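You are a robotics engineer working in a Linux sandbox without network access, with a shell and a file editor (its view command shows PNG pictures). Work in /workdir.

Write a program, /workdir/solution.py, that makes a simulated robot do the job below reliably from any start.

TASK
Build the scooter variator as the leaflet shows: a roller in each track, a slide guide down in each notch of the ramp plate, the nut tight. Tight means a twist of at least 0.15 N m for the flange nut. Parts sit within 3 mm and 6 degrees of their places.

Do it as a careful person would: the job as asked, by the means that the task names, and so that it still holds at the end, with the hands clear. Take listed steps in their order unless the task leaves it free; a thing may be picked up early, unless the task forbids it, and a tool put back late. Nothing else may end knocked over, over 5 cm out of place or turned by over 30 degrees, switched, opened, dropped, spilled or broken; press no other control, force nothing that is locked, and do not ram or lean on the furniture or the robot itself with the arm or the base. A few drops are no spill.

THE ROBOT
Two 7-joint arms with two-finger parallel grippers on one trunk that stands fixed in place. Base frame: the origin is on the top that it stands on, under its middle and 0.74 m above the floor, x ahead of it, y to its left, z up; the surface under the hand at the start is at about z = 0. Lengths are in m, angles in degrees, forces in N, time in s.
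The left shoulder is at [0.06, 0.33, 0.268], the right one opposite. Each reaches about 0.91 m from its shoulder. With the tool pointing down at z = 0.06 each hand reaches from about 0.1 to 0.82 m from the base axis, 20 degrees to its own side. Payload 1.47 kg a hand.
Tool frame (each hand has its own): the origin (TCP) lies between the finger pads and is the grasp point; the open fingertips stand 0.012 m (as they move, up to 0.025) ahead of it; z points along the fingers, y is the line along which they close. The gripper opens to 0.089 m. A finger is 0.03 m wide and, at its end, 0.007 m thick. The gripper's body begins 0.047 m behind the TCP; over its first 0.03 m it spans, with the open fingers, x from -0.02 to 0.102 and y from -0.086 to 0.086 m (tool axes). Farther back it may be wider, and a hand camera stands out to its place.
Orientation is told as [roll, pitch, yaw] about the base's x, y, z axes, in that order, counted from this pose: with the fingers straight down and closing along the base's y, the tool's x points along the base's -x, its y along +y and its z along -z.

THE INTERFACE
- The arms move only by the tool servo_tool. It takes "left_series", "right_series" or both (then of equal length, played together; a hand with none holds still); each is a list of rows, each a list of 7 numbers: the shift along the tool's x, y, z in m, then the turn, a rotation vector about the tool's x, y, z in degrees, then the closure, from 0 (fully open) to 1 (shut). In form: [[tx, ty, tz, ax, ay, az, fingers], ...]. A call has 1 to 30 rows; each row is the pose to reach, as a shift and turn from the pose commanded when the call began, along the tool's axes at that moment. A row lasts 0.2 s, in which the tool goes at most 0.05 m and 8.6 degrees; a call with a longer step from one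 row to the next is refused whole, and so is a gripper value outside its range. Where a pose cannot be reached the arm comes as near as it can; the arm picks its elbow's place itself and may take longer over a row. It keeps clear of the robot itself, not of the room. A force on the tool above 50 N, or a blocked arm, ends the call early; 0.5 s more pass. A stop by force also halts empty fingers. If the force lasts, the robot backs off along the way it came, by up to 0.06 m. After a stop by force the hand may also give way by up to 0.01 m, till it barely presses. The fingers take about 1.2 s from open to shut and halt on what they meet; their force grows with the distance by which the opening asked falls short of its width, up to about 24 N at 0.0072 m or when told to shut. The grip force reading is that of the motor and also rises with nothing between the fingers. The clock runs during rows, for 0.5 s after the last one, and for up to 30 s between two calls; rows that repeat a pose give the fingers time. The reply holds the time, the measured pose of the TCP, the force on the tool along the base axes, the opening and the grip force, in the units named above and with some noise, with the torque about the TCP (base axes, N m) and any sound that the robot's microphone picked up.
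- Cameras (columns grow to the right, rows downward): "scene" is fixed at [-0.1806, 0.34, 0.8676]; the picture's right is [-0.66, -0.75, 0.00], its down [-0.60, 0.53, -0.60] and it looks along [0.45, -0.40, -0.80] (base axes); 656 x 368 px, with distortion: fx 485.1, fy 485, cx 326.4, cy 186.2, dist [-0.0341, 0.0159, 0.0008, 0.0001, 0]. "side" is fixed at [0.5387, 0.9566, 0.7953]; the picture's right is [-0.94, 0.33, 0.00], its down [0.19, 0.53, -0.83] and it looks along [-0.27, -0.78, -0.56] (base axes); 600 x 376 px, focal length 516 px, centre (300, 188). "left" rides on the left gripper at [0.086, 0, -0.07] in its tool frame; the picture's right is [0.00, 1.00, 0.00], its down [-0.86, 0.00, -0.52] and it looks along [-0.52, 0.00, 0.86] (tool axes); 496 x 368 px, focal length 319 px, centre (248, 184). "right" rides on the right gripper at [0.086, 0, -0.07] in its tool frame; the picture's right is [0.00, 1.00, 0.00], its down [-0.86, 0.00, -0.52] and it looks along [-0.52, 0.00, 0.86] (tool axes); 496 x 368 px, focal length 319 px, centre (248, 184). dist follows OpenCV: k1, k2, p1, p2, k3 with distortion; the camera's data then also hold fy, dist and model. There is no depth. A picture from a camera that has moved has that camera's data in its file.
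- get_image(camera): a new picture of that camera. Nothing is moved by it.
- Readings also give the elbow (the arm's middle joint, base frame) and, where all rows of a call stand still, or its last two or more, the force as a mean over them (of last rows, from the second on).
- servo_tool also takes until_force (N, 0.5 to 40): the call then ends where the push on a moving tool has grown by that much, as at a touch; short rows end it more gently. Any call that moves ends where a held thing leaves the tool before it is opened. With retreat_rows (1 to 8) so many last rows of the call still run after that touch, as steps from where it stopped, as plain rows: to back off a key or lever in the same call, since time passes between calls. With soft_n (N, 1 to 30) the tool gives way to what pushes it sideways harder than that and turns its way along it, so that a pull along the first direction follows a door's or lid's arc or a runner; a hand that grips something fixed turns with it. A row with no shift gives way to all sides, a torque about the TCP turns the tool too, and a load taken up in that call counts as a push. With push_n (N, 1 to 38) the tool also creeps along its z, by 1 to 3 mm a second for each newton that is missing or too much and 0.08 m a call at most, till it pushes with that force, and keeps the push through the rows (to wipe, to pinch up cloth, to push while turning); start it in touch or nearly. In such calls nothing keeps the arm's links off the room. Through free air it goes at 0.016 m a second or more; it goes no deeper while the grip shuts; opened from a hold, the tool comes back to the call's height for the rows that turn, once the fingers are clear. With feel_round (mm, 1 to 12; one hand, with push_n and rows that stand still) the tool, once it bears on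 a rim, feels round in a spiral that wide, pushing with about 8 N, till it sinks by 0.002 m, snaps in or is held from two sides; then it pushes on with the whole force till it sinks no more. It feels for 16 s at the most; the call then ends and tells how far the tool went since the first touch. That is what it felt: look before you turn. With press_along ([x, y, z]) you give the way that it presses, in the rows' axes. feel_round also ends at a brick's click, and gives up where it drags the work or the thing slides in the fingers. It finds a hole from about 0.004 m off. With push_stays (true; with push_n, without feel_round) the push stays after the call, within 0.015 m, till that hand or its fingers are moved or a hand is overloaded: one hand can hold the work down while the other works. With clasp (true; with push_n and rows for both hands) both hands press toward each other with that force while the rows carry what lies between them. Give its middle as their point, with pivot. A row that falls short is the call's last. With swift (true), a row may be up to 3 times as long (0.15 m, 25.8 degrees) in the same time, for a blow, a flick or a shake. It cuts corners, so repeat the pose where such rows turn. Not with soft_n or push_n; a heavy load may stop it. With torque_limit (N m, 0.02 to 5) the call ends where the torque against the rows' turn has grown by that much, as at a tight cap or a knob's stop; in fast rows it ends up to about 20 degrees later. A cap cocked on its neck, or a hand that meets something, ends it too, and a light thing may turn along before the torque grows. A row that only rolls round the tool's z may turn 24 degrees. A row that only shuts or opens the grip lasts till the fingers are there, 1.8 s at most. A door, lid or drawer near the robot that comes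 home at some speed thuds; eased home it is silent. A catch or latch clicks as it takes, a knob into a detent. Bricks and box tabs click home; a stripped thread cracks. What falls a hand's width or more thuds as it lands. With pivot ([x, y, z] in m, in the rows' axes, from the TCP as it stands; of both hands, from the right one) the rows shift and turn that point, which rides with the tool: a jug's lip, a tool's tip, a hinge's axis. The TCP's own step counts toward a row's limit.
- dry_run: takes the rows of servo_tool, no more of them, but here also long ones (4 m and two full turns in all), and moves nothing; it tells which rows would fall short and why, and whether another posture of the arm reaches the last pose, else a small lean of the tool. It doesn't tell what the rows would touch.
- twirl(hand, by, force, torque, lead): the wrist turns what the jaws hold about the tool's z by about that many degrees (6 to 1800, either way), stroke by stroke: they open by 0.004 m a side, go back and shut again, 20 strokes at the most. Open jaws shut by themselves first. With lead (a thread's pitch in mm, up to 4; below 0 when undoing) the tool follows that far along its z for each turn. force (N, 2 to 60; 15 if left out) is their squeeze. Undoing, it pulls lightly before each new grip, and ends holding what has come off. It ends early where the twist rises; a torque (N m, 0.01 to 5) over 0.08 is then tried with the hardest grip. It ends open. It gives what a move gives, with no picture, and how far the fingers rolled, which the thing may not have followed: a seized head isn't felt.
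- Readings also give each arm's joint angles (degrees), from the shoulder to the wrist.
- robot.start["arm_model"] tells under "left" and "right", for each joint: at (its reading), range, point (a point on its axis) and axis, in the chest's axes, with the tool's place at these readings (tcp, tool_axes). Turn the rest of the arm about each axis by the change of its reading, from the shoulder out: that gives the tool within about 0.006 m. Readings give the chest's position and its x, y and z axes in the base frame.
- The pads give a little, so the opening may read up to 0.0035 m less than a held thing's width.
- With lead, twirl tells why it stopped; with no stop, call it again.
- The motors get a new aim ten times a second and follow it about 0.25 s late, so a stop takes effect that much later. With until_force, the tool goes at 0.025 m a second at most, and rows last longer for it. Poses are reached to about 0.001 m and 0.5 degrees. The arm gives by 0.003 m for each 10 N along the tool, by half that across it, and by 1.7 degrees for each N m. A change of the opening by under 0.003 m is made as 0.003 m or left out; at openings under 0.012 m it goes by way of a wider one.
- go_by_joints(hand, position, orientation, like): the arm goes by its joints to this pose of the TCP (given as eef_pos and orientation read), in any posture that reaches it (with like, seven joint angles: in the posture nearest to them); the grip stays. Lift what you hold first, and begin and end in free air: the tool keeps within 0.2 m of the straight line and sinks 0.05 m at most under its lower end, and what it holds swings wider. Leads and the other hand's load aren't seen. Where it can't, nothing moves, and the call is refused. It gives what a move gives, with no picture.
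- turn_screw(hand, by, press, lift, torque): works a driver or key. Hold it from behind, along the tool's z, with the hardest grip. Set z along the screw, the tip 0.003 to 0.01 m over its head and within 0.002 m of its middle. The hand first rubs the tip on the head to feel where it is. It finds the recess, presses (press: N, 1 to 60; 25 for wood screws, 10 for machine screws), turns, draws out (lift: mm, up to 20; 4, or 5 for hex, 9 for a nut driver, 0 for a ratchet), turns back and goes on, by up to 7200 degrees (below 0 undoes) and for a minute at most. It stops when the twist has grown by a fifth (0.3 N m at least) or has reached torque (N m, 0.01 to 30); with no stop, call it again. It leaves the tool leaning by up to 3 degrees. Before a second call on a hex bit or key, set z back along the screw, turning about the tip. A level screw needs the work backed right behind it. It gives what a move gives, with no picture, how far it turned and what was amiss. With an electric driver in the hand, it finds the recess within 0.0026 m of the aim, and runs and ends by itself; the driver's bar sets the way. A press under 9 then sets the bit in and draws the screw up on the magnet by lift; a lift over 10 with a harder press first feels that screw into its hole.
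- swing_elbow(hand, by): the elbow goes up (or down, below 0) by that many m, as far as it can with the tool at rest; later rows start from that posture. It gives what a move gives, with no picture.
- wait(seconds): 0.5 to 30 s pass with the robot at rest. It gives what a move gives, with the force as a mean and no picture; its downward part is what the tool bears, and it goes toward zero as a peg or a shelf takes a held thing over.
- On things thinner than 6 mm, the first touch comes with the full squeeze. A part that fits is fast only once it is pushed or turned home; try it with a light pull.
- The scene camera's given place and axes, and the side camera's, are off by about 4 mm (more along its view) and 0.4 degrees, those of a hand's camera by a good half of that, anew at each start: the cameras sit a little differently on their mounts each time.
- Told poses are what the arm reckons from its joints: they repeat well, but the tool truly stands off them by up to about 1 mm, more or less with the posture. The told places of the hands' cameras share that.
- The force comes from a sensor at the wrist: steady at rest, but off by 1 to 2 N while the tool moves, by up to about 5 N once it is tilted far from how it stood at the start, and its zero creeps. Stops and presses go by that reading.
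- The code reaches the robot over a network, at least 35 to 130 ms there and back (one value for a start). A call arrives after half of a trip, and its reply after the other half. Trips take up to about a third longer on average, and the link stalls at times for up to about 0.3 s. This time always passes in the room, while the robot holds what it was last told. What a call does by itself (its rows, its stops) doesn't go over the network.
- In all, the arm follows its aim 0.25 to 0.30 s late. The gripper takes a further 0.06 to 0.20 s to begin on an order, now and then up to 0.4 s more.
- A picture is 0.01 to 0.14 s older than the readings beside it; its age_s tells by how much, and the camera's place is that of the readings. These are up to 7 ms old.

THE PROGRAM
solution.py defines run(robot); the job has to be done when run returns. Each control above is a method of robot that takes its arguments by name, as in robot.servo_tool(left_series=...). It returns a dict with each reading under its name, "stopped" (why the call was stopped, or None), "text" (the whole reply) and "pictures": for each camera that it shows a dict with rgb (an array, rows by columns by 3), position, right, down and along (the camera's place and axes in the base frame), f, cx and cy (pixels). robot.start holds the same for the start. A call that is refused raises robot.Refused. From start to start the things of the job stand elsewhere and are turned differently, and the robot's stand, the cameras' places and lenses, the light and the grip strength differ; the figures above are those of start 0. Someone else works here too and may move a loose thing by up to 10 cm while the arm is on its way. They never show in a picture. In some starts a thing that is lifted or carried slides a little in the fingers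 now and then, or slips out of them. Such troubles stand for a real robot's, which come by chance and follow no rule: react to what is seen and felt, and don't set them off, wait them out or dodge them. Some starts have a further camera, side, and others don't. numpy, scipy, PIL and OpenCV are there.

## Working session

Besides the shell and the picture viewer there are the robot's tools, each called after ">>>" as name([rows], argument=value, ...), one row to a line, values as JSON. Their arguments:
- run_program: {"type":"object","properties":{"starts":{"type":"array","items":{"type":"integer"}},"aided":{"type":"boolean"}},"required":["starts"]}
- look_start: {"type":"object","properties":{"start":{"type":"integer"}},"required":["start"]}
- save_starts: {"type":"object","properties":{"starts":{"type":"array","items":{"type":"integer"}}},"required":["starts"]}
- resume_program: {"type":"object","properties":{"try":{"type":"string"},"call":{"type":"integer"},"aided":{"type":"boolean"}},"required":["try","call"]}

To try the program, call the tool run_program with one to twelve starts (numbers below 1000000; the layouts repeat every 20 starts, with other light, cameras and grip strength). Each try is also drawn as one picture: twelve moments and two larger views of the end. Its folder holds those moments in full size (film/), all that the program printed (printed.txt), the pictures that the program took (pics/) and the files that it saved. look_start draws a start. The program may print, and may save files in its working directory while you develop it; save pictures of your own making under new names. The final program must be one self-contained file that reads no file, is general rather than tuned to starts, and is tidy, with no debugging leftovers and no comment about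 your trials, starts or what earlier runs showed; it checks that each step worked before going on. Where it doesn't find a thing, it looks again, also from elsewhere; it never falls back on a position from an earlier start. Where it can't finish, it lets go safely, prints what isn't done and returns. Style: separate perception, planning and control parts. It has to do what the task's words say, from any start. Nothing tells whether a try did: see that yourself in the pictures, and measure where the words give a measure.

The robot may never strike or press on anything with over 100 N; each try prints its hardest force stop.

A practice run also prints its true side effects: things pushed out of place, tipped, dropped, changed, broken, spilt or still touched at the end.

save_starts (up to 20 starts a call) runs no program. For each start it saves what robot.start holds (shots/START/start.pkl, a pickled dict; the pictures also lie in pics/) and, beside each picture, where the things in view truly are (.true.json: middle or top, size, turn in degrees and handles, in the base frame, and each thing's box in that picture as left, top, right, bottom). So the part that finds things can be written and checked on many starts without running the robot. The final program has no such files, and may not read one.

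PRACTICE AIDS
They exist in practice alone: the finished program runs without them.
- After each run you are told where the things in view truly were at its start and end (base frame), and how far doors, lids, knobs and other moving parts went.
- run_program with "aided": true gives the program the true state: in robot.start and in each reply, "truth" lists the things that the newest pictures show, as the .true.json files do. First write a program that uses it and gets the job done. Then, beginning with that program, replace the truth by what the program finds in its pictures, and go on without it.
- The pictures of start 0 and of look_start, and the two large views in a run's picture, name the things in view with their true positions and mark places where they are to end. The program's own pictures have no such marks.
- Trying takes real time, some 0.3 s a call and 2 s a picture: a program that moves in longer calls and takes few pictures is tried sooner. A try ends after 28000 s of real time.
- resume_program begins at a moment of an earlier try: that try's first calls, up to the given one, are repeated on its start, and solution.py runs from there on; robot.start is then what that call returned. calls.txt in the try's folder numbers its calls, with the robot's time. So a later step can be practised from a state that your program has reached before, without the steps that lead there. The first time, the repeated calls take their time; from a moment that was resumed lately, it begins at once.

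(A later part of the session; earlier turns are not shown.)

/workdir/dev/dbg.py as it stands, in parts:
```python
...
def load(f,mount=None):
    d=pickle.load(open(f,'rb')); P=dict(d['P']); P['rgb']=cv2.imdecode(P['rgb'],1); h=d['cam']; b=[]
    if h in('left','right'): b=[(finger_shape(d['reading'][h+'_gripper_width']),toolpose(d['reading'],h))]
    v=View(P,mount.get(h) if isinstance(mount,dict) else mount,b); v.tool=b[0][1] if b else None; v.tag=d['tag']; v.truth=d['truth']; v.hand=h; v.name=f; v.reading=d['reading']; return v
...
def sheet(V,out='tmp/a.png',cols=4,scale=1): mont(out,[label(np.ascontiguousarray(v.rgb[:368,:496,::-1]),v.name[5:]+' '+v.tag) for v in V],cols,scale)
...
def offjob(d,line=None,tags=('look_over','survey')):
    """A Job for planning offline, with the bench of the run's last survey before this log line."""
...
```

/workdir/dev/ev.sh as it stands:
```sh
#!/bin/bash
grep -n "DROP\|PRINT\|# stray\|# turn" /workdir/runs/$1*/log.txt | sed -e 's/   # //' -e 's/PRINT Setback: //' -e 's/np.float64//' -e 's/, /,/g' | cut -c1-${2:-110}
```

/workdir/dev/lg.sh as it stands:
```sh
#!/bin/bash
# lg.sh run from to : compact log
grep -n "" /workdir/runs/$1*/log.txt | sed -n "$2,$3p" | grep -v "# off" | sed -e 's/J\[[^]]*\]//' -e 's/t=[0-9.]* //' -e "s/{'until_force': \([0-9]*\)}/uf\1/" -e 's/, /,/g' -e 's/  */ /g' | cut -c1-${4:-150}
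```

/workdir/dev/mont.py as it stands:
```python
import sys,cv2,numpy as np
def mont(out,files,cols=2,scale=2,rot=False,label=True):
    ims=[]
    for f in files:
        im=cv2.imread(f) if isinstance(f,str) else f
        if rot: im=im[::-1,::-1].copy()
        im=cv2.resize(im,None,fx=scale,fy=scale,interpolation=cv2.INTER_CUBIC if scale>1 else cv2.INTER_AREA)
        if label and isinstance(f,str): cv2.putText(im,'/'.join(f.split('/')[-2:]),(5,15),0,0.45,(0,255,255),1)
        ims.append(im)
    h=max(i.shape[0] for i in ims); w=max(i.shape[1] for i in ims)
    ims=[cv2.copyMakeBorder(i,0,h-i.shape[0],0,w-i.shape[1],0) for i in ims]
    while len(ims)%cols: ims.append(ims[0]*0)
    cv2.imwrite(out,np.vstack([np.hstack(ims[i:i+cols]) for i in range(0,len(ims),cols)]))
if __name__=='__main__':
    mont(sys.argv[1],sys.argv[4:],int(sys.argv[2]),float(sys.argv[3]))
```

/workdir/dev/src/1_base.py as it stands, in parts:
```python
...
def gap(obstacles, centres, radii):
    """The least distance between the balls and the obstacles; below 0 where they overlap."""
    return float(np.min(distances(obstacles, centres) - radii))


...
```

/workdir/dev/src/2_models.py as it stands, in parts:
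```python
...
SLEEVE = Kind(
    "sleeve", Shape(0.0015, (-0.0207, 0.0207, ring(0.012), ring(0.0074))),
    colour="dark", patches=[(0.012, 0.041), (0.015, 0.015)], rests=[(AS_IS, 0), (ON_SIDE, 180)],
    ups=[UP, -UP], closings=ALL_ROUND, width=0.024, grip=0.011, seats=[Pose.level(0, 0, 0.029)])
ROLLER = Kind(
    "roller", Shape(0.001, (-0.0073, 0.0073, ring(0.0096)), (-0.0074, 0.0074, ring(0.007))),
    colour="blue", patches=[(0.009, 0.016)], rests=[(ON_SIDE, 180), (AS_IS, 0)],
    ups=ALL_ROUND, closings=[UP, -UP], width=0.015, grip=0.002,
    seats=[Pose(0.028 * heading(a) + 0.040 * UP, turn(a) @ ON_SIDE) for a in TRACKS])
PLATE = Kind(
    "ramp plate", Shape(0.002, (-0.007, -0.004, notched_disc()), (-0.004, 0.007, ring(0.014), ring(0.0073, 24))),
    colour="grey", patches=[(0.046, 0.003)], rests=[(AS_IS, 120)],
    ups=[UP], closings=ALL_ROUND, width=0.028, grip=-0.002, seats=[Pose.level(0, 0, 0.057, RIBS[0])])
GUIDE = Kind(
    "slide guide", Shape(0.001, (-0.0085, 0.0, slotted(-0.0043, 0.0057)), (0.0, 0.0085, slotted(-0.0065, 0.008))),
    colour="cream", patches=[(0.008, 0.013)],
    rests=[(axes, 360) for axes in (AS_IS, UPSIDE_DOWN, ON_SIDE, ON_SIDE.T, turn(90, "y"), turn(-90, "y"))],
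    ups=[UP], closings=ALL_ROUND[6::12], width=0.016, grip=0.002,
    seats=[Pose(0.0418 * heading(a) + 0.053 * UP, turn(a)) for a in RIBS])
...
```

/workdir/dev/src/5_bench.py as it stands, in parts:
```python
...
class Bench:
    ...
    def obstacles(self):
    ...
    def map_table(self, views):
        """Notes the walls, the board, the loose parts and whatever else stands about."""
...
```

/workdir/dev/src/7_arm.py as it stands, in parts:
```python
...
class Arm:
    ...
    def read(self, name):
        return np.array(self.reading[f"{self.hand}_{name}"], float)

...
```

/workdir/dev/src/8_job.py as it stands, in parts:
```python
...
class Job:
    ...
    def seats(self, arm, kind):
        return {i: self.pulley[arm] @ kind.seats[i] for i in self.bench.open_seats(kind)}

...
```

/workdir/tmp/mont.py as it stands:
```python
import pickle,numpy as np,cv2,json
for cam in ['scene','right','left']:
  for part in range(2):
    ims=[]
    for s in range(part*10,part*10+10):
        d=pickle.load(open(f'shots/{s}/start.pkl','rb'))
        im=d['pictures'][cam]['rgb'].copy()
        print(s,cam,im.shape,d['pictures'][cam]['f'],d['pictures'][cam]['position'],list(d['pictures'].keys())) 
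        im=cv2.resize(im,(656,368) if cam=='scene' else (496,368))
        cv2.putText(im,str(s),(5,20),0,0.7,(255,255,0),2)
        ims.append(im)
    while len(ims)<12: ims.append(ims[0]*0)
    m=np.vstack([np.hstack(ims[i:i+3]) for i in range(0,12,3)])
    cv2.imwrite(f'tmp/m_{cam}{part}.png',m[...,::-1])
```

```bash
cd /workdir && cat dev/shim.py dev/hook.py dev/dbg.py dev/rep.py; dev/ev.sh 028_start18 150
```

```text
# ---- development only ----
import pickle as _pickle, time as _time
class Logged:
    def __init__(s,robot): s.r=robot; s.start=robot.start; s.Refused=robot.Refused; s.last=robot.start; s.n=0; s.f=open('log.txt','w'); s.tag=''; s.calls=0
    def __getattr__(s,name):
        def call(**kw):
            s.calls+=1
            try: o=getattr(s.r,name)(**kw)
            except s.r.Refused as e:
                s.f.write(f'{s.calls} {name} REFUSED {e} {kw}\n'); s.f.flush(); raise
            if name=='get_image':
                s.n+=1; c=kw['camera']; P=dict(o['pictures'][c]); P['rgb']=cv2.imencode('.png',P['rgb'])[1]
                _pickle.dump(dict(P=P,cam=c,tag=s.tag,truth=o.get('truth'),reading={k:v for k,v in s.last.items() if k not in('pictures','text')}),open(f'v{s.n:03d}.pkl','wb'))
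                s.f.write(f'{s.calls} picture {s.n} {c} {s.tag}\n')
            elif name!='dry_run':
                s.last=o; h=kw.get('hand') or ('left' if 'left_series' in kw else 'right')
                extra={k:v for k,v in kw.items() if k not in('hand','like','position','orientation') and 'series' not in k}
                s.f.write(f"{s.calls} t={o['t']} {name[:5]} {h[0]} {o[h+'_eef_pos']} {o[h+'_orientation']} F{o[h+'_wrist_force']} w={o[h+'_gripper_width']} J{np.round(o[h+'_joint angles']).astype(int).tolist()} {extra or ''} {o.get('fingers rolled','')} {o['stopped'] or ''}\n")
            s.f.flush(); return o
        return call
_run=run
def _fmt(p): return f"{(p.p*1e3).round(1).tolist()} {Rotation.from_matrix(p.R).as_euler('xyz',degrees=True).round(1).tolist()}"
def run(robot):
    robot=Logged(robot); G=globals()
    def say(*a): robot.f.write('   # '+' '.join(map(str,a))+'\n'); robot.f.flush()
    def hook(name,fn):
        old=G[name]
        def new(*a,**k):
            r=old(*a,**k)
            try: fn(r,*a,**k)
            except Exception as e: say('hook',name,repr(e))
            return r
        G[name]=new
    def rel(a,b): return f"d{((a.p-b.p)*1e3).round(1).tolist()} r{Rotation.from_matrix(a.R@b.R.T).as_rotvec(degrees=True).round(1).tolist()}"
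    hook('identify',lambda r,views,kind,*a,**k: len(views)<5 and say('locate' if len(views)<3 else 'stray',kind.name,_fmt(r.pose),round(r.score,2)))
    hook('refit_held',lambda r,view,held,tool,lifted: say('held' if lifted else 'grip',held.kind.name,(held.pose.p*1e3).round(1),rel(r.pose,held.pose),round(r.score,2)))
    hook('refit_seated',lambda r,views,kind,seat,*a: say('seated',kind.name,rel(r.pose,seat),round(r.score,2)))
    hook('plan_turn',lambda r,*a: say('turn',r and (r.arm.hand,_fmt(r.tool),round(r.width,4),r.play,r.turning)))
    hook('find_pulley',lambda r,*a: say('pulley',_fmt(r[0]),round(r[1],2)))
    hook('calibrate',lambda r,*a: say('calib',_fmt(r[0]),round(r[1],2)))
    G['print']=lambda *a: (say('PRINT',*a),__builtins__['print'](*a) if isinstance(__builtins__,dict) else __builtins__.print(*a))
    def tagged(cls,name):
        old=getattr(cls,name)
        def new(self,*a,**k):
            before=robot.tag; robot.tag=name+''.join(' '+getattr(x,'kind',x).name for x in a if isinstance(x,(Kind,Part)))
            try: return old(self,*a,**k)
            finally: robot.tag=before
        setattr(cls,name,new)
    for n in [n for n in vars(Job) if not n.startswith('_') and callable(vars(Job)[n]) and not isinstance(vars(Job)[n],staticmethod)]: tagged(Job,n)
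    om=Arm.move
    def move(self,pose,*a,**k):
        r=om(self,pose,*a,**k); say('off',((self.pose.p-pose.p)*1e3).round(1).tolist()); return r
    Arm.move=move
    ou=Bench.map_table
    def update(self,*a,**k):
        ou(self,*a,**k); say('loose',[(p.kind.name[:6],(p.pose.p*1e3).round().astype(int).tolist(),float(round(p.score,2))) for p in self.loose])
    Bench.map_table=update
    _run(robot)
import sys,os,glob,pickle,time,numpy as np,cv2
sys.path.insert(0,'/workdir/dev')
from mont import mont
np.set_printoptions(precision=4,suppress=True,linewidth=170)
for _f in sorted(glob.glob('/workdir/dev/src/[1-8]*.py')): exec(compile(open(_f).read(),_f,'exec'))
def toolpose(o,h): return Pose(np.array(o[h+'_eef_pos']),Rotation.from_euler('xyz',o[h+'_orientation'],degrees=True).as_matrix()@DOWN)
def draw(view,things,scale=2,crop=None,gain=1):
    im=cv2.resize(np.clip(view.rgb[...,::-1]*float(gain),0,255).astype(np.uint8),None,fx=scale,fy=scale,interpolation=cv2.INTER_CUBIC); al=[]
    for shape,pose in things:
        px=view.edges(shape,pose)[1]; al.append(px)
        for u in (px+0.5)*scale-0.5: cv2.circle(im,tuple((u*16).astype(int)),14,(0,0,255),-1,cv2.LINE_AA,4)
    if crop:
        c=((np.vstack(al).mean(0) if len(np.vstack(al)) else view.centre)*scale).astype(int)+crop; im=cv2.copyMakeBorder(im,crop,crop,crop,crop,0); c=np.clip(c,crop,[im.shape[1]-crop,im.shape[0]-crop]); im=im[c[1]-crop:c[1]+crop,c[0]-crop:c[0]+crop].copy()
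    return im
def label(im,t): cv2.putText(im,str(t),(4,14),0,0.45,(0,255,255),1); return im
def load(f,mount=None):
    d=pickle.load(open(f,'rb')); P=dict(d['P']); P['rgb']=cv2.imdecode(P['rgb'],1); h=d['cam']; b=[]
    if h in('left','right'): b=[(finger_shape(d['reading'][h+'_gripper_width']),toolpose(d['reading'],h))]
    v=View(P,mount.get(h) if isinstance(mount,dict) else mount,b); v.tool=b[0][1] if b else None; v.tag=d['tag']; v.truth=d['truth']; v.hand=h; v.name=f; v.reading=d['reading']; return v
def loadall(d,tag='',mount=None): return [v for v in (load(f,mount) for f in sorted(glob.glob(d+'/v*.pkl'))) if v.tag.startswith(tag)]
def sheet(V,out='tmp/a.png',cols=4,scale=1): mont(out,[label(np.ascontiguousarray(v.rgb[:368,:496,::-1]),v.name[5:]+' '+v.tag) for v in V],cols,scale)
KIND={'steel sleeve':'sleeve','roller weight':'roller','ramp plate':'plate','slide guide':'guide','flange nut':'nut'}
KD={'sleeve':SLEEVE,'roller':ROLLER,'plate':PLATE,'guide':GUIDE,'nut':NUT}; SH={k:v.shape for k,v in KD.items()}
def truepose(t):
    k=KIND[t['name']]; p=Pose.level(*t['centre'],t['yaw'])
    if k=='roller' and t['tilt']>45: p=Pose(p.p,p.R@turn(90,'x'))
    return p
def truths(V):
    T={}
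    for v in V:
        for t in v.truth or []:
            if t['name'] in KIND: T[(t['name'],tuple(t['centre']))]=(KIND[t['name']],truepose(t))
    return list(T.values())
RUNS=sorted(glob.glob('/workdir/runs/01[234]_*'))
def cal(d):
    c=pickle.load(open('/workdir/tmp/cal.pkl','rb'))[d]; return {h:Pose(*c[h][:2]) for h in c},{h:Pose(*c[h][2:]) for h in c}
def runcal(d):
    f='/workdir/tmp/cal_'+os.path.basename(d)+'.pkl'
    if os.path.exists(f): c=pickle.load(open(f,'rb')); return {h:Pose(*c[h][:2]) for h in c},{h:Pose(*c[h][2:]) for h in c}
    P,M={}, {}; A=[v for v in loadall(d) if v.tag.startswith(('calib','look_into'))]
    for h in('left','right'):
        V=[v for v in A if v.hand==h][:4]; P[h],s,M[h]=calibrate(V,Pose.level(*np.mean([v.tool.p[:2] for v in V],0),0,0))
    pickle.dump({h:(P[h].p,P[h].R,M[h].p,M[h].R) for h in P},open(f,'wb')); return P,M
import re,types
def offjob(d,line=None,tags=('look_over','survey')):
    """A Job for planning offline, with the bench of the run's last survey before this log line."""
    n=int(d.split('start')[-1]); st=pickle.load(open(f'/workdir/shots/{n%20}/start.pkl','rb'))
    job=Job(types.SimpleNamespace(start=st,Refused=KeyError)); P,Mt=runcal(d); L=open(d+'/log.txt').read().splitlines()[:line]
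    pics=[int(m[1]) for l in L if (m:=re.match(r'\d+ picture (\d+) \w+ (look_over|survey)',l))]; last=[pics.pop()]
    while pics and last[-1]-pics[-1]==1: last.append(pics.pop())
    job.bench.pulley=P['left']
    for a in job.arms:
        job.pulley[a]=P[a.hand]; a.mount=Mt[a.hand]; s=a.planner.side; a.aim=Pose.tool(0.33,s*0.36,0.32,-110*s)
        a.reading=dict(st); a.reading.update({a.hand+'_joint angles':a.chain.solve(a.aim),a.hand+'_eef_pos':a.aim.p,a.hand+'_orientation':[0,0,-110*s],a.hand+'_gripper_width':0.03})
    job.views=[load(d+f'/v{i:03d}.pkl',Mt) for i in last]
    return job
def why(arm,joints,balls):
    pts,_,R=arm.chain.forward(joints); links,lr=arm.chain.balls(joints); hand=pts[:,7:]+balls[:,:3]@R.transpose(0,2,1); obs=arm.planner.obstacles()+[TABLE,arm.planner.own_column]; out=[]
    for name,c,r in (('link',links[:,1:],lr[1:]),('hand',hand,balls[:,3])):
        g=np.array([(distances([o],c)-r).min(0) for o in (obs[:-1] if name=='link' else obs)]); i,j=np.unravel_index(g.argmin(),g.shape); out.append(f'{name}{j} ob{i}/{len(obs)} {g.min()*1e3:.0f}')
    return out
"""One short report for each run folder."""
import sys,re,glob,numpy as np
for d in sorted(sum((glob.glob(f'runs/{a}*') for a in sys.argv[1:]),[])):
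    L=open(d+'/log.txt').read().splitlines(); lo={}; se={}; he={}; flips=0; prev={}; stops=[]; ev=[]; cal=[]; F=0
    for n,l in enumerate(L):
        if m:=re.match(r'   # locate (\D+) \[.* ([\d.]+)$',l): lo.setdefault(m[1].split()[-1][:3],[]).append(float(m[2]))
        elif m:=re.match(r'   # seated (\D+) d\[(.*?)\].* ([\d.]+)$',l): se.setdefault(m[1].split()[-1][:3],[]).append((float(m[3]),np.linalg.norm(eval(m[2]))))
        elif m:=re.match(r'   # held (\D+) \[.*d\[(.*?)\].* ([\d.]+)$',l): he.setdefault(m[1].split()[-1][:3],[]).append((float(m[3]),np.linalg.norm(eval(m[2]))))
        elif m:=re.match(r'   # (calib|pulley).* ([\d.]+)$',l): cal.append(m[2])
        elif 'PRINT' in l and 'is built' not in l: ev.append(f'{n+1}:'+l[11:].replace('Setback: ','')[:70])
        elif 'REFUSED' in l: ev.append(f'{n+1}:REFUSED')
        elif m:=re.match(r'\d+ t=\S+ (\w+) (\w) \[(.*?)\] .*F\[(.*?)\].*J\[(.*?)\](.*)',l):
            f=abs(eval(m[5])[4])>90; flips+=f and not prev.get(m[2]); prev[m[2]]=f; F=max(F,np.linalg.norm(eval(m[4])))
    print(d[5:],'cal',*cal,'| loc',*[f'{k}{min(v):.2f}' for k,v in lo.items()],'| held',*[f'{k}{len(v)}:{min(a for a,b in v):.2f}/{max(b for a,b in v):.1f}' for k,v in he.items()],
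          '| seat',*[f'{k}{min(a for a,b in v):.2f}/{max(b for a,b in v):.1f}' for k,v in se.items()],f'| flips {flips} F {F:.0f}')
    if ev: print('    ',*ev)
58:DROP sleeve pulley [0.3599 0.1188 0.1554]
61:the sleeve slipped out of the fingers.
85:stray sleeve [330.6,61.1,52.1] [92.0,-0.2,64.6] 0.11
86:stray sleeve [368.9,126.6,54.2] [91.3,0.1,41.0] 0.11
87:stray sleeve [319.1,108.9,34.3] [79.7,-22.1,60.6] 0.32
88:stray sleeve [321.4,97.9,52.9] [108.9,12.2,152.9] 0.15
96:turn None
97:no hand can take the sleeve.
150:turn ('left','[262.8,172.3,34.0] [180.0,0.0,112.6]',(0.0415),0.006,0)
179:turn ('left','[357.5,288.1,31.2] [180.0,33.4,52.6]',(0.024),0.006,88)
250:turn ('left','[165.1,263.6,37.9] [180.0,-20.0,102.7]',(0.0192),0.006,0)
327:DROP roller pulley [0.3682 0.109  0.1352]
330:the roller slipped out of the fingers.
358:stray roller [385.9,107.3,46.2] [-21.9,-27.9,-16.2] 0.5
369:turn ('right','[374.3,101.6,69.6] [180.0,0.0,-150.0]',(0.0241),0.002,0)
380:the fingers met something by the roller.
433:stray roller [385.4,106.8,46.3] [-33.6,-13.9,9.3] 0.5
441:turn ('left','[380.2,103.6,69.0] [180.0,0.0,30.0]',(0.024),0.002,0)
470:turn ('left','[367.4,279.3,28.8] [-180.0,-55.2,-148.6]',(0.0194),0.006,-89)
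501:the roller isn't where it was seen.
637:turn ('right','[238.0,242.0,39.1] [180.0,20.0,13.2]',(0.0148),0.006,0)
789:DROP roller pulley [0.3553 0.1146 0.1353]
792:the roller slipped out of the fingers.
820:stray roller [392.5,90.7,53.6] [89.7,0.0,25.3] 0.47
821:stray roller [316.4,113.5,31.4] [84.2,21.2,57.8] 0.58
822:stray roller [315.9,69.0,38.0] [97.4,-19.6,115.2] 0.26
830:the roller isn't where it was seen.
881:stray roller [392.1,90.6,53.9] [88.0,0.4,26.7] 0.51
882:stray roller [313.9,112.1,39.0] [82.7,15.5,54.9] 0.23
883:stray roller [323.0,71.4,41.3] [80.9,-27.0,29.5] 0.19
930:turn ('left','[370.0,277.2,28.7] [-180.0,-55.8,-96.2]',(0.0193),0.006,-90)
1011:DROP ramp plate path [ 0.3763 -0.0972  0.1173]
1014:the ramp plate slipped out of the fingers.
1096:DROP slide guide table [0.4243 0.3412 0.1229]
1099:the slide guide slipped out of the fingers.
1133:turn ('left','[518.5,362.7,32.4] [-180.0,0.0,142.8]',(0.013),0.006,0)
1176:DROP slide guide pulley [0.3783 0.1388 0.1353]
1179:the slide guide slipped out of the fingers.
1234:turn ('left','[463.9,360.4,31.6] [-180.0,34.2,134.9]',(0.0117),0.006,90)
1267:turn ('left','[394.8,342.8,28.8] [180.0,-55.8,-76.1]',(0.0162),0.006,-90)
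1310:turn ('left','[391.9,300.6,30.7] [-180.0,20.0,-116.0]',(0.0182),0.006,0)
1347:turn ('left','[395.2,290.1,31.3] [-180.0,29.6,-117.5]',(0.016),0.006,78)
1430:DROP slide guide table [0.5089 0.4001 0.1228]
1433:the slide guide slipped out of the fingers.
1466:turn ('left','[298.1,376.5,31.5] [180.0,29.6,-169.6]',(0.0163),0.006,78)
1494:stopped (left hand): the held thing left the tool; the commanded pose is now the measured one.
1548:turn ('left','[496.7,577.8,28.2] [180.0,0.0,180.0]',(0.0183),0.002,0)
1561:the fingers missed the slide guide.
1609:stray slide guide [301.6,110.8,56.5] [88.1,2.6,-19.6] 0.19
1610:stray slide guide [376.5,128.7,53.7] [-0.9,-14.1,60.9] 0.43
1611:stray slide guide [311.7,83.4,53.1] [-92.6,-12.2,-167.0] 0.09
1612:stray slide guide [392.7,74.0,64.6] [-95.3,0.7,-120.0] 0.07
1660:turn ('left','[539.6,458.5,31.5] [180.0,34.2,-36.0]',(0.0162),0.006,90)
1719:DROP slide guide path [0.4577 0.3754 0.1224]
1722:the slide guide slipped out of the fingers.
1794:turn None
1795:no hand can take the slide guide.
1829:turn None
1830:no hand can take the slide guide.
1878:the right arm has no free way to [-0.07 -0.2   0.12].
1924:stray slide guide [305.6,116.6,52.2] [87.7,3.3,-21.9] 0.15
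1925:stray slide guide [389.7,87.3,72.8] [-64.6,-5.6,-77.8] 0.07
1926:stray slide guide [316.6,85.5,59.4] [-3.7,-0.6,-179.0] 0.08
1927:stray slide guide [332.0,55.6,58.9] [90.5,1.0,-31.0] 0.11
1928:the right arm has no free way to [-0.07 -0.2   0.12].
1976:stray slide guide [326.7,55.3,56.6] [87.7,1.0,59.0] 0.11
1977:stray slide guide [375.2,53.9,52.9] [0.5,0.0,-59.6] 0.63
1978:stray slide guide [397.0,96.4,51.7] [57.4,-13.3,8.4] 0.09
2036:DROP flange nut table [ 0.2849 -0.0716  0.1164]
2039:the flange nut slipped out of the fingers.
2084:stopped (right hand): the held thing left the tool; the commanded pose is now the measured one.
2177:PRINT The variator is built and its nut is tight.
```

```bash
cd /workdir && grep -n "seated\|loose\|PRINT\|DROP" runs/028_start18/log.txt | sed -n '20,200p' | cut -c1-230; ls runs/028_start18 | grep -v "^v[0-9]" ; ls runs/028_start18/film
```

```text
426:   # seated roller d[-1.5, 0.2, -0.5] r[-0.6, -0.3, -2.3] 0.08
427:   # seated roller d[-1.4, -1.6, 0.1] r[-0.1, -0.7, -4.6] 0.09
428:   # seated roller d[1.1, -0.6, -0.1] r[0.2, -0.1, 0.6] 0.07
429:   # seated roller d[2.2, -0.5, -1.0] r[0.6, 0.4, 0.9] 0.07
430:   # seated roller d[2.5, 1.1, -0.0] r[0.0, 0.0, 1.1] 0.1
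431:   # seated roller d[-2.1, -1.1, -0.7] r[1.1, -0.6, 1.3] 0.09
432:   # loose [('ramp p', [379, -126, 7], 0.59), ('roller', [239, 197, 16], 0.45), ('roller', [184, 183, 16], 0.47), ('roller', [173, 225, 16], 0.42), ('roller', [217, 281, 16], 0.4), ('roller', [228, 240, 16], 0.41), ('flange', 
501:   # PRINT Setback: the roller isn't where it was seen.
545:   # seated roller d[-2.1, 0.2, -0.5] r[-0.5, -0.3, -1.9] 0.09
546:   # seated roller d[1.6, -0.9, -0.5] r[0.0, 1.3, -1.1] 0.09
547:   # seated roller d[-1.1, 0.3, -0.1] r[-0.1, 0.1, -1.5] 0.07
548:   # seated roller d[0.8, 0.6, -0.8] r[0.6, 0.4, 1.0] 0.09
549:   # seated roller d[-1.8, 1.0, -0.9] r[0.0, -0.5, 0.2] 0.07
550:   # seated roller d[-1.5, 0.8, -0.1] r[-0.1, -0.0, 2.8] 0.08
551:   # loose [('ramp p', [379, -127, 7], 0.6), ('roller', [239, 197, 16], 0.48), ('roller', [173, 225, 16], 0.42), ('roller', [228, 240, 16], 0.42), ('roller', [184, 182, 16], 0.43), ('roller', [217, 282, 16], 0.39), ('roller', 
586:   # seated roller d[-0.7, 0.2, -0.0] r[-0.6, 0.4, -2.9] 0.47
627:   # seated roller d[-0.6, -0.2, 0.0] r[-0.4, 0.2, -0.0] 0.33
697:   # seated roller d[0.0, -0.6, -0.1] r[-0.7, -0.4, -0.2] 0.57
751:   # seated roller d[-0.6, 0.4, 0.2] r[-0.2, -0.2, 1.5] 0.56
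789:   # DROP roller pulley [0.3553 0.1146 0.1353]
792:   # PRINT Setback: the roller slipped out of the fingers.
813:   # seated roller d[-0.9, 0.2, -0.5] r[-1.3, -0.8, 1.5] 0.5
814:   # seated roller d[0.8, -1.3, -0.1] r[0.0, -0.0, 2.0] 0.09
815:   # seated roller d[-0.7, 0.1, -0.1] r[0.6, -0.4, 0.9] 0.38
816:   # seated roller d[-0.2, -0.5, -0.7] r[0.1, 0.1, -0.3] 0.47
817:   # seated roller d[0.2, 1.0, -0.7] r[-0.0, -0.2, -0.7] 0.11
818:   # seated roller d[-1.0, -0.6, -0.4] r[0.3, -0.2, -1.2] 0.48
819:   # loose [('ramp p', [379, -127, 7], 0.6), ('roller', [366, 262, 8], 0.27), ('flange', [283, -72, 6], 0.75), ('slide ', [425, 342, 9], 0.6), ('slide ', [488, 355, 9], 0.52), ('slide ', [512, 405, 9], 0.51)]
830:   # PRINT Setback: the roller isn't where it was seen.
874:   # seated roller d[-1.0, 0.8, 0.0] r[0.4, 0.2, 1.2] 0.49
875:   # seated roller d[-1.6, -1.1, -0.2] r[-0.1, -0.5, -4.9] 0.11
876:   # seated roller d[-0.3, 0.1, -0.1] r[0.6, -0.4, 1.5] 0.44
877:   # seated roller d[0.1, -0.2, -0.2] r[-0.4, -0.2, -1.0] 0.48
878:   # seated roller d[2.3, 1.4, -0.4] r[0.0, -0.1, 1.2] 0.09
879:   # seated roller d[-0.6, -0.3, -0.3] r[0.7, -0.5, -0.8] 0.49
880:   # loose [('ramp p', [379, -127, 7], 0.58), ('roller', [368, 259, 10], 0.15), ('flange', [283, -72, 7], 0.52), ('slide ', [425, 342, 9], 0.56), ('slide ', [489, 354, 9], 0.51), ('slide ', [510, 402, 9], 0.52)]
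922:   # seated roller d[0.6, -0.4, 0.2] r[0.0, -0.4, 2.7] 0.56
990:   # seated roller d[-0.2, 0.0, 0.2] r[0.1, 1.1, -0.5] 0.64
1011:   # DROP ramp plate path [ 0.3763 -0.0972  0.1173]
1014:   # PRINT Setback: the ramp plate slipped out of the fingers.
1035:   # seated ramp plate d[-0.2, 2.6, -0.3] r[0.8, -1.4, -1.0] 0.08
1036:   # loose [('ramp p', [365, -93, 8], 0.68), ('flange', [283, -72, 6], 0.75), ('slide ', [425, 341, 9], 0.57), ('slide ', [487, 355, 9], 0.46), ('slide ', [512, 405, 9], 0.44)]
1076:   # seated ramp plate d[-0.3, -0.5, 0.2] r[0.3, 0.2, 0.3] 0.5
1096:   # DROP slide guide table [0.4243 0.3412 0.1229]
1099:   # PRINT Setback: the slide guide slipped out of the fingers.
1120:   # seated slide guide d[1.6, 1.3, -1.0] r[-0.5, -0.3, -0.8] 0.1
1121:   # seated slide guide d[-1.0, 2.2, -0.7] r[-0.1, 0.4, -0.5] 0.08
1122:   # seated slide guide d[-1.1, -2.3, -0.0] r[0.0, -0.1, -2.2] 0.08
1123:   # seated ramp plate d[-0.1, -0.5, -0.0] r[0.4, 0.3, 0.3] 0.5
1124:   # loose [('flange', [284, -73, 7], 0.62), ('slide ', [521, 363, 9], 0.5), ('slide ', [477, 349, 9], 0.48), ('slide ', [512, 405, 9], 0.45)]
1176:   # DROP slide guide pulley [0.3783 0.1388 0.1353]
1179:   # PRINT Setback: the slide guide slipped out of the fingers.
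1222:   # seated slide guide d[-1.1, 2.4, -0.4] r[-0.4, 0.4, 1.0] 0.09
1223:   # seated slide guide d[-1.2, 1.3, 0.1] r[-0.4, -0.1, -0.3] 0.08
1224:   # seated slide guide d[-0.9, -2.7, -0.0] r[0.1, -0.3, 0.5] 0.1
1225:   # seated ramp plate d[0.0, -0.5, 0.0] r[0.3, 0.2, 0.4] 0.52
1226:   # loose [('flange', [284, -72, 7], 0.5), ('slide ', [477, 349, 9], 0.56), ('slide ', [509, 402, 9], 0.51), ('slide ', [307, 377, 7], 0.4)]
1411:   # seated slide guide d[-0.4, 0.3, -0.1] r[-0.1, -0.5, 1.6] 0.6
1430:   # DROP slide guide table [0.5089 0.4001 0.1228]
1433:   # PRINT Setback: the slide guide slipped out of the fingers.
1454:   # seated slide guide d[-0.7, -0.2, 0.4] r[0.2, -0.6, 0.8] 0.54
1455:   # seated slide guide d[-1.0, 2.0, -0.5] r[0.6, 0.5, -1.5] 0.09
1456:   # seated slide guide d[2.3, -0.3, 0.2] r[-0.2, -0.4, 0.3] 0.09
1457:   # loose [('flange', [284, -73, 7], 0.61), ('slide ', [307, 379, 9], 0.48), ('slide ', [535, 471, 7], 0.37)]
1494:   # PRINT Setback: stopped (left hand): the held thing left the tool; the commanded pose is now the measured one.
1537:   # seated slide guide d[-0.4, -0.1, 0.3] r[0.7, -0.7, 0.5] 0.62
1538:   # seated slide guide d[-1.1, 2.2, -0.2] r[-0.2, 0.2, -1.8] 0.09
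1539:   # seated slide guide d[2.2, -0.7, -0.0] r[-0.4, 0.2, 1.7] 0.09
1540:   # loose [('flange', [283, -72, 7], 0.53), ('slide ', [511, 577, 6], 0.68), ('slide ', [533, 470, 7], 0.46)]
1561:   # PRINT Setback: the fingers missed the slide guide.
1605:   # seated slide guide d[-0.6, -0.2, 0.4] r[-0.1, -0.9, 1.1] 0.56
1606:   # seated slide guide d[-1.1, 2.0, -0.6] r[-0.1, 0.6, -0.7] 0.08
1607:   # seated slide guide d[2.3, -0.3, 0.3] r[0.0, -0.4, 1.0] 0.09
1608:   # loose [('flange', [284, -72, 7], 0.52), ('slide ', [530, 468, 7], 0.5), ('slide ', [-64, 558, 9], 0.09)]
1651:   # seated slide guide d[0.1, -0.3, 0.3] r[-0.4, -0.6, 1.4] 0.71
1719:   # DROP slide guide path [0.4577 0.3754 0.1224]
1722:   # PRINT Setback: the slide guide slipped out of the fingers.
1743:   # seated slide guide d[1.0, 1.4, -0.4] r[-0.4, 0.3, -2.3] 0.11
1744:   # seated slide guide d[-1.0, 2.2, -0.4] r[-0.6, 0.4, 0.6] 0.09
1745:   # seated slide guide d[-0.0, -0.0, -0.0] r[0.2, -0.7, 0.6] 0.68
1746:   # loose [('flange', [283, -72, 6], 0.76), ('slide ', [450, 384, 9], 0.59), ('slide ', [71, 275, 8], 0.36)]
1786:   # seated slide guide d[-0.4, 0.2, 0.4] r[0.5, -0.6, 0.4] 0.68
1795:   # PRINT Setback: no hand can take the slide guide.
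1816:   # seated slide guide d[-0.6, -0.0, 0.2] r[-0.1, -0.3, 0.8] 0.54
1817:   # seated slide guide d[-1.0, 2.1, -0.7] r[-0.3, 0.4, 0.3] 0.09
1818:   # seated slide guide d[0.0, 0.0, -0.2] r[-0.1, -0.7, 0.5] 0.66
1819:   # loose [('flange', [283, -72, 6], 0.76), ('slide ', [515, 569, 8], 0.42)]
1830:   # PRINT Setback: no hand can take the slide guide.
1873:   # seated slide guide d[-0.2, 0.2, 0.5] r[0.7, -0.8, 0.8] 0.66
1874:   # seated slide guide d[-1.1, 1.3, 0.1] r[-0.4, 0.0, -0.8] 0.08
1875:   # seated slide guide d[0.1, 0.1, 0.0] r[-0.2, -0.4, 0.5] 0.67
1876:   # loose [('flange', [283, -72, 7], 0.53), ('slide ', [-66, -202, 8], 0.34)]
1878:   # PRINT Setback: the right arm has no free way to [-0.07 -0.2   0.12].
1920:   # seated slide guide d[-0.4, 0.1, 0.5] r[0.3, -0.8, 0.9] 0.55
1921:   # seated slide guide d[-0.9, 1.9, -0.4] r[-0.1, 0.5, -2.3] 0.08
1922:   # seated slide guide d[0.0, -0.0, -0.1] r[-0.0, -0.6, 0.5] 0.73
1923:   # loose [('flange', [283, -72, 7], 0.49), ('slide ', [-66, -204, 8], 0.17)]
1928:   # PRINT Setback: the right arm has no free way to [-0.07 -0.2   0.12].
1972:   # seated slide guide d[-0.4, 0.2, 0.3] r[0.3, -0.7, 1.0] 0.66
1973:   # seated slide guide d[-0.9, 2.3, -0.8] r[0.2, 0.3, -0.6] 0.08
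1974:   # seated slide guide d[0.0, 0.0, -0.1] r[-0.0, -0.3, 0.5] 0.63
1975:   # loose [('flange', [283, -72, 7], 0.53), ('slide ', [-66, 514, 8], 0.07)]
2017:   # seated slide guide d[0.1, -0.1, 0.1] r[0.6, 0.3, 0.2] 0.66
2036:   # DROP flange nut table [ 0.2849 -0.0716  0.1164]
2039:   # PRINT Setback: the flange nut slipped out of the fingers.
2060:   # seated flange nut d[0.2, -0.8, -1.6] r[0.8, 0.9, 10.9] 0.07
2061:   # seated flange nut d[-0.8, 2.5, -0.1] r[-0.6, 0.8, 42.3] 0.06
2062:   # seated flange nut d[2.6, -0.0, -0.6] r[0.6, 0.1, -1.9] 0.06
2063:   # seated flange nut d[2.2, 1.2, -0.4] r[-0.5, 0.9, -1.4] 0.04
2064:   # loose [('flange', [283, -74, 6], 0.74)]
2084:   # PRINT Setback: stopped (right hand): the held thing left the tool; the commanded pose is now the measured one.
2128:   # seated flange nut d[0.3, 0.1, -2.3] r[0.3, -0.5, 30.1] 0.08
2129:   # seated flange nut d[1.6, 0.1, -0.5] r[0.1, -0.7, 15.1] 0.07
2130:   # seated flange nut d[2.0, -1.4, -0.3] r[0.5, 0.2, 15.5] 0.06
2131:   # seated flange nut d[1.3, -2.2, -0.7] r[0.3, 0.0, 31.7] 0.05
2132:   # loose [('flange', [309, -29, 7], 0.56)]
2175:   # seated flange nut d[0.2, 0.0, -0.1] r[0.4, 0.5, 15.6] 0.75
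2177:   # PRINT The variator is built and its nut is tight.
calls.txt
film
film.png
log.txt
pics
printed.txt
solution.py
00_0s.png
01_55s.png
02_148s.png
03_244s.png
04_378s.png
05_730s.png
06_903s.png
07_1243s.png
08_1532s.png
09_1897s.png
10_2592s.png
11_2795s.png
```

```bash
cd /workdir && dev/lg.sh 028_start18 1458 1496 190; echo ......; dev/lg.sh 028_start18 1541 1562 190; echo .....; dev/lg.sh 028_start18 1787 1795 190;  dev/lg.sh 028_start18 1820 1830 190; echo ....; dev/lg.sh 028_start18 2065 2085 190
```

```text
1458:1032 go_by r [0.3302,-0.3603,0.3202] [-0.1,0.0,109.8] F[-0.7,-1.0,0.0] w=0.0329 
1459:1033 go_by l [0.3072,0.3785,0.1153] [0.1,-0.1,-120.1] F[0.1,-0.7,-0.2] w=0.0 
1460:1034 servo l [0.3071,0.3786,0.115] [0.1,0.0,-120.1] F[-0.6,-0.8,-0.2] w=0.0281 
1461:1035 picture 294 left examine slide guide
1462: # locate slide guide [308.0,378.5,6.5] [169.1,90.0,0.0] 0.66
1463:1036 go_by l [0.3079,0.3788,0.1149] [0.0,0.0,-180.0] F[-0.4,-0.6,-0.3] w=0.0281 
1464:1037 picture 295 left examine slide guide
1465: # locate slide guide [307.8,378.3,6.1] [-48.6,87.9,141.4] 0.67
1466: # turn ('left','[298.1,376.5,31.5] [180.0,29.6,-169.6]',np.float64(0.0163),0.006,78)
1467:1038 go_by l [0.3366,0.4209,0.1318] [-14.8,3.0,166.2] F[-0.7,-1.0,-0.4] w=0.0281 
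1468:1039 go_by l [0.369,0.4409,0.1556] [-28.1,1.7,150.4] F[-0.9,-1.8,-0.9] w=0.0281 
1469:1040 go_by l [0.3996,0.4394,0.1775] [-38.7,-2.9,133.7] F[-0.6,-1.5,-0.8] w=0.0281 
1470:1041 go_by l [0.4201,0.4195,0.1916] [-45.0,-10.6,117.3] F[-0.7,-1.5,-0.5] w=0.0281 
1471:1042 go_by l [0.426,0.3915,0.1923] [-46.6,-20.0,99.8] F[-0.4,-1.3,-0.2] w=0.0281 
1472:1043 go_by l [0.4143,0.364,0.1807] [-42.4,-28.5,80.2] F[-0.3,-1.7,-0.1] w=0.0281 
1473:1044 go_by l [0.3859,0.3477,0.1603] [-31.4,-34.3,57.7] F[-0.2,-1.3,-0.1] w=0.0281 
1474:1045 go_by l [0.3447,0.3504,0.1365] [-15.9,-35.4,32.8] F[-0.2,-1.0,0.1] w=0.0281 
1475:1046 go_by l [0.2977,0.3768,0.119] [-0.2,-29.7,10.4] F[-0.2,-1.3,-0.2] w=0.0281 
1476:1047 servo l [0.2979,0.3768,0.119] [-0.1,-29.7,10.4] F[-0.1,-1.0,-0.3] w=0.0281 
1477:1048 servo l [0.2977,0.3763,0.0615] [-0.1,-29.6,10.4] F[-0.3,-1.1,-0.5] w=0.0281 uf8 
1479:1049 servo l [0.2979,0.3763,0.0487] [-0.2,-29.6,10.4] F[-0.2,-0.8,0.1] w=0.0281 
1481:1050 servo l [0.2979,0.377,0.0313] [-0.1,-29.6,10.4] F[-0.4,-1.3,-0.2] w=0.0281 uf6 
1483:1051 servo l [0.2979,0.377,0.0313] [-0.1,-29.6,10.4] F[-0.5,-1.2,-0.2] w=0.0161 
1484:1052 picture 296 left take slide guide
1485: # grip slide guide [ 3.8 0. 26.9] d[-0.7,-0.1,0.0] r[-0.0,0.0,-0.0] 0.64
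1486:1053 servo l [0.2976,0.3765,0.1186] [-0.1,-29.6,10.4] F[-0.5,-1.2,-0.4] w=0.0161 
1488:1054 go_by l [0.3489,0.351,0.1305] [-22.3,-32.1,49.0] F[-0.3,-1.2,-0.4] w=0.0161 
1489:1055 go_by l [0.3865,0.3355,0.1424] [-41.2,-20.8,83.9] F[-0.5,-1.0,-0.4] w=0.0161 
1490:1056 go_by l [0.4075,0.3301,0.1501] [-49.3,-1.6,111.9] F[-0.7,-1.4,-0.3] w=0.0161 
1491:1057 go_by l [0.4109,0.3327,0.1516] [-48.8,18.9,137.9] F[0.1,-1.4,-0.6] w=0.0161 
1492:1058 go_by l [0.3976,0.3403,0.1445] [-39.9,36.1,168.3] F[-0.2,-1.8,-0.4] w=0.0161 
1493:1059 go_by l [0.3658,0.348,0.1305] [-21.4,46.4,-153.3] F[-0.7,-1.4,-0.8] w=0.0 stopped (left hand): the held thing left the tool; the commanded pose is now the measured one
1494: # PRINT Setback: stopped (left hand): the held thing left the tool; the commanded pose is now the measured one.
1495:1060 go_by l [0.3299,0.3199,0.3203] [-0.2,0.0,89.9] F[-0.2,-0.7,-0.5] w=0.0 
1496:1061 picture 297 left look_over_table
......
1541:1102 go_by l [0.5094,0.5783,0.1144] [0.1,0.1,150.2] F[-0.1,0.4,-0.3] w=0.0 
1542:1103 servo l [0.5105,0.5776,0.1152] [-0.1,0.1,150.1] F[0.0,-0.2,-0.2] w=0.0281 
1543:1104 picture 317 left examine slide guide
1544: # locate slide guide [512.9,580.4,6.5] [142.5,90.0,0.0] 0.69
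1545:1105 go_by l [0.513,0.5403,0.135] [-0.1,0.0,90.0] F[-0.6,-0.2,-0.1] w=0.0281 
1546:1106 picture 318 left examine slide guide
1547: # locate slide guide [512.6,580.5,5.2] [-152.2,89.2,66.0] 0.66
1548: # turn ('left','[496.7,577.8,28.2] [180.0,0.0,180.0]',np.float64(0.0183),0.002,0)
1549:1107 go_by l [0.2646,0.1255,0.1698] [0.2,0.0,20.1] F[0.0,-0.6,0.0] w=0.0281 
1550:1108 go_by l [0.265,0.1253,0.1699] [0.1,0.1,-74.7] F[-0.3,-0.8,-0.5] w=0.0281 
1551:1109 go_by l [0.4976,0.5769,0.1164] [-0.2,0.1,0.1] F[-0.2,-0.9,-0.4] w=0.0281 
1552:1110 servo l [0.4963,0.5777,0.1164] [-0.2,0.1,0.1] F[0.0,-0.7,-0.4] w=0.0221 
1553:1111 servo l [0.4963,0.5777,0.0565] [-0.2,0.1,0.1] F[-0.5,-0.5,-0.3] w=0.0221 uf8 
1555:1112 servo l [0.4961,0.5778,0.0437] [-0.2,0.1,0.1] F[-0.2,-0.4,-0.5] w=0.0221 
1557:1113 servo l [0.4965,0.5781,0.0286] [-0.2,0.1,0.1] F[-0.4,-1.2,-0.2] w=0.0221 uf6 
1559:1114 servo l [0.4965,0.5781,0.0285] [-0.2,0.1,0.1] F[-0.2,-1.0,0.1] w=0.0 stopped in row 1 (left hand): the held thing left the tool; the commanded pose is now the measured one
1560:1115 servo l [0.4965,0.5781,0.0285] [-0.2,0.1,0.1] F[-0.3,-1.0,-0.1] w=0.0221 
1561: # PRINT Setback: the fingers missed the slide guide.
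1562:1116 servo l [0.4965,0.5782,0.115] [-0.2,0.1,0.1] F[0.2,-0.6,-0.7] w=0.0221 
.....
1787:1277 go_by l [0.0914,0.2404,0.1345] [0.0,-24.9,119.9] F[-0.6,-0.8,-0.4] w=0.0223 
1788:1278 servo l [0.0914,0.2404,0.1349] [0.1,-25.0,119.9] F[-0.4,-0.7,-0.1] w=0.0283 
1789:1279 picture 367 left examine slide guide
1790: # locate slide guide [80.4,272.4,8.5] [0.0,0.0,-158.5] 0.14
1791:1280 go_by l [0.0914,0.2404,0.1349] [0.1,-25.0,119.9] F[-0.5,-0.7,-0.1] w=0.0283 
1792:1281 picture 368 left examine slide guide
1793: # locate slide guide [77.3,285.0,1.3] [78.0,36.9,68.2] 0.23
1794: # turn None
1795: # PRINT Setback: no hand can take the slide guide.
1820:1302 go_by r [0.3299,-0.3604,0.3197] [-0.1,0.0,110.1] F[-0.3,-1.3,0.5] w=0.0223 
1821:1303 go_by l [0.5154,0.57,0.1147] [0.1,0.1,-30.0] F[-0.5,-0.1,0.2] w=0.0283 
1822:1304 picture 379 left examine slide guide
1823: # locate slide guide [518.9,577.4,6.5] [60.4,90.0,0.0] 0.61
1824:1305 go_by l [0.2658,0.1255,0.1697] [-0.1,0.1,-103.1] F[-0.5,-0.2,-0.2] w=0.0283 
1825:1306 go_by l [0.2648,0.125,0.1701] [-0.1,0.0,136.7] F[-0.3,-0.5,-0.2] w=0.0283 
1826:1307 go_by l [0.5192,0.577,0.1147] [-0.2,-0.1,-150.1] F[-0.5,-0.5,-0.1] w=0.0283 
1827:1308 picture 380 left examine slide guide
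1828: # locate slide guide [519.0,577.6,6.1] [-17.3,88.4,-80.6] 0.61
1829: # turn None
1830: # PRINT Setback: no hand can take the slide guide.
....
2065:1493 go_by r [0.2833,-0.0738,0.1142] [0.0,-0.1,-90.0] F[-0.2,-0.7,0.7] w=0.0223 
2066:1494 servo r [0.2835,-0.0739,0.1151] [-0.1,-0.1,-89.9] F[-0.4,-0.6,1.0] w=0.0313 
2067:1495 picture 460 right examine flange nut
2068: # locate flange nut [285.4,-73.7,6.0] [0.0,0.0,18.3] 0.75
2069:1496 go_by r [0.2856,-0.0735,0.1163] [0.0,-0.1,-71.6] F[-0.4,-0.7,0.7] w=0.0313 
2070:1497 servo r [0.2856,-0.0733,0.0567] [-0.1,-0.2,-71.7] F[-0.5,-0.6,0.8] w=0.0313 uf8 
2072:1498 picture 461 right examine flange nut
2073: # locate flange nut [285.4,-73.2,7.0] [-0.2,0.5,19.1] 0.73
2074:1499 servo r [0.2855,-0.0738,0.044] [0.0,-0.2,-70.6] F[-0.5,-0.7,1.0] w=0.0313 
2076:1500 servo r [0.2855,-0.0738,0.0295] [0.0,-0.2,-70.7] F[-0.6,-0.7,1.0] w=0.0313 uf6 
2078:1501 servo r [0.2855,-0.0738,0.0295] [0.0,-0.2,-70.7] F[-0.5,-0.7,1.3] w=0.0189 
2079:1502 picture 462 right take flange nut
2080: # grip flange nut [ 0. 0. 23.5] d[0.2,-0.3,-0.0] r[0.0,-0.0,-0.0] 0.7
2081:1503 servo r [0.2859,-0.0738,0.1171] [0.0,-0.1,-70.7] F[-0.5,-0.9,0.7] w=0.0189 
2083:1504 go_by r [0.3165,-0.0114,0.1267] [-0.1,-0.2,-100.3] F[-1.4,-0.2,1.3] w=0.0 stopped (right hand): the held thing left the tool; the commanded pose is now the measured one
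2084: # PRINT Setback: stopped (right hand): the held thing left the tool; the commanded pose is now the measured one.
2085:1505 go_by r [0.3301,-0.3601,0.3201] [-0.3,-0.2,110.0] F[-0.4,-0.8,0.9] w=0.0 
```

```bash
cd /workdir && cat > tmp/t9.py <<'E'
exec(open('/workdir/dev/dbg.py').read())
d='runs/028_start18'
V=[load(d+f'/v{i:03d}.pkl') for i in (297,298,299,317,318,379,380,367)]
sheet(V,'tmp/a.png',4,1)
job=offjob(d,1540)
job.bench.built={(k,i):k.seats[i] for k in (SLEEVE,ROLLER,PLATE) for i in range(len(k.seats))}
job.bench.built[GUIDE,0]=GUIDE.seats[0]
job.bench.map_table(job.views)
p=np.array([0.5126,0.5805,0.006])
for i,o in enumerate(job.bench.obstacles()):
    g=gap([o],p,0)
    if g<0.06: print(i,round(g,4),o.round(3).tolist()[:5], len(job.bench.fixed))
E
python3 tmp/t9.py
```

```text
bash:  6737 Killed                     python3 tmp/t9.py
```

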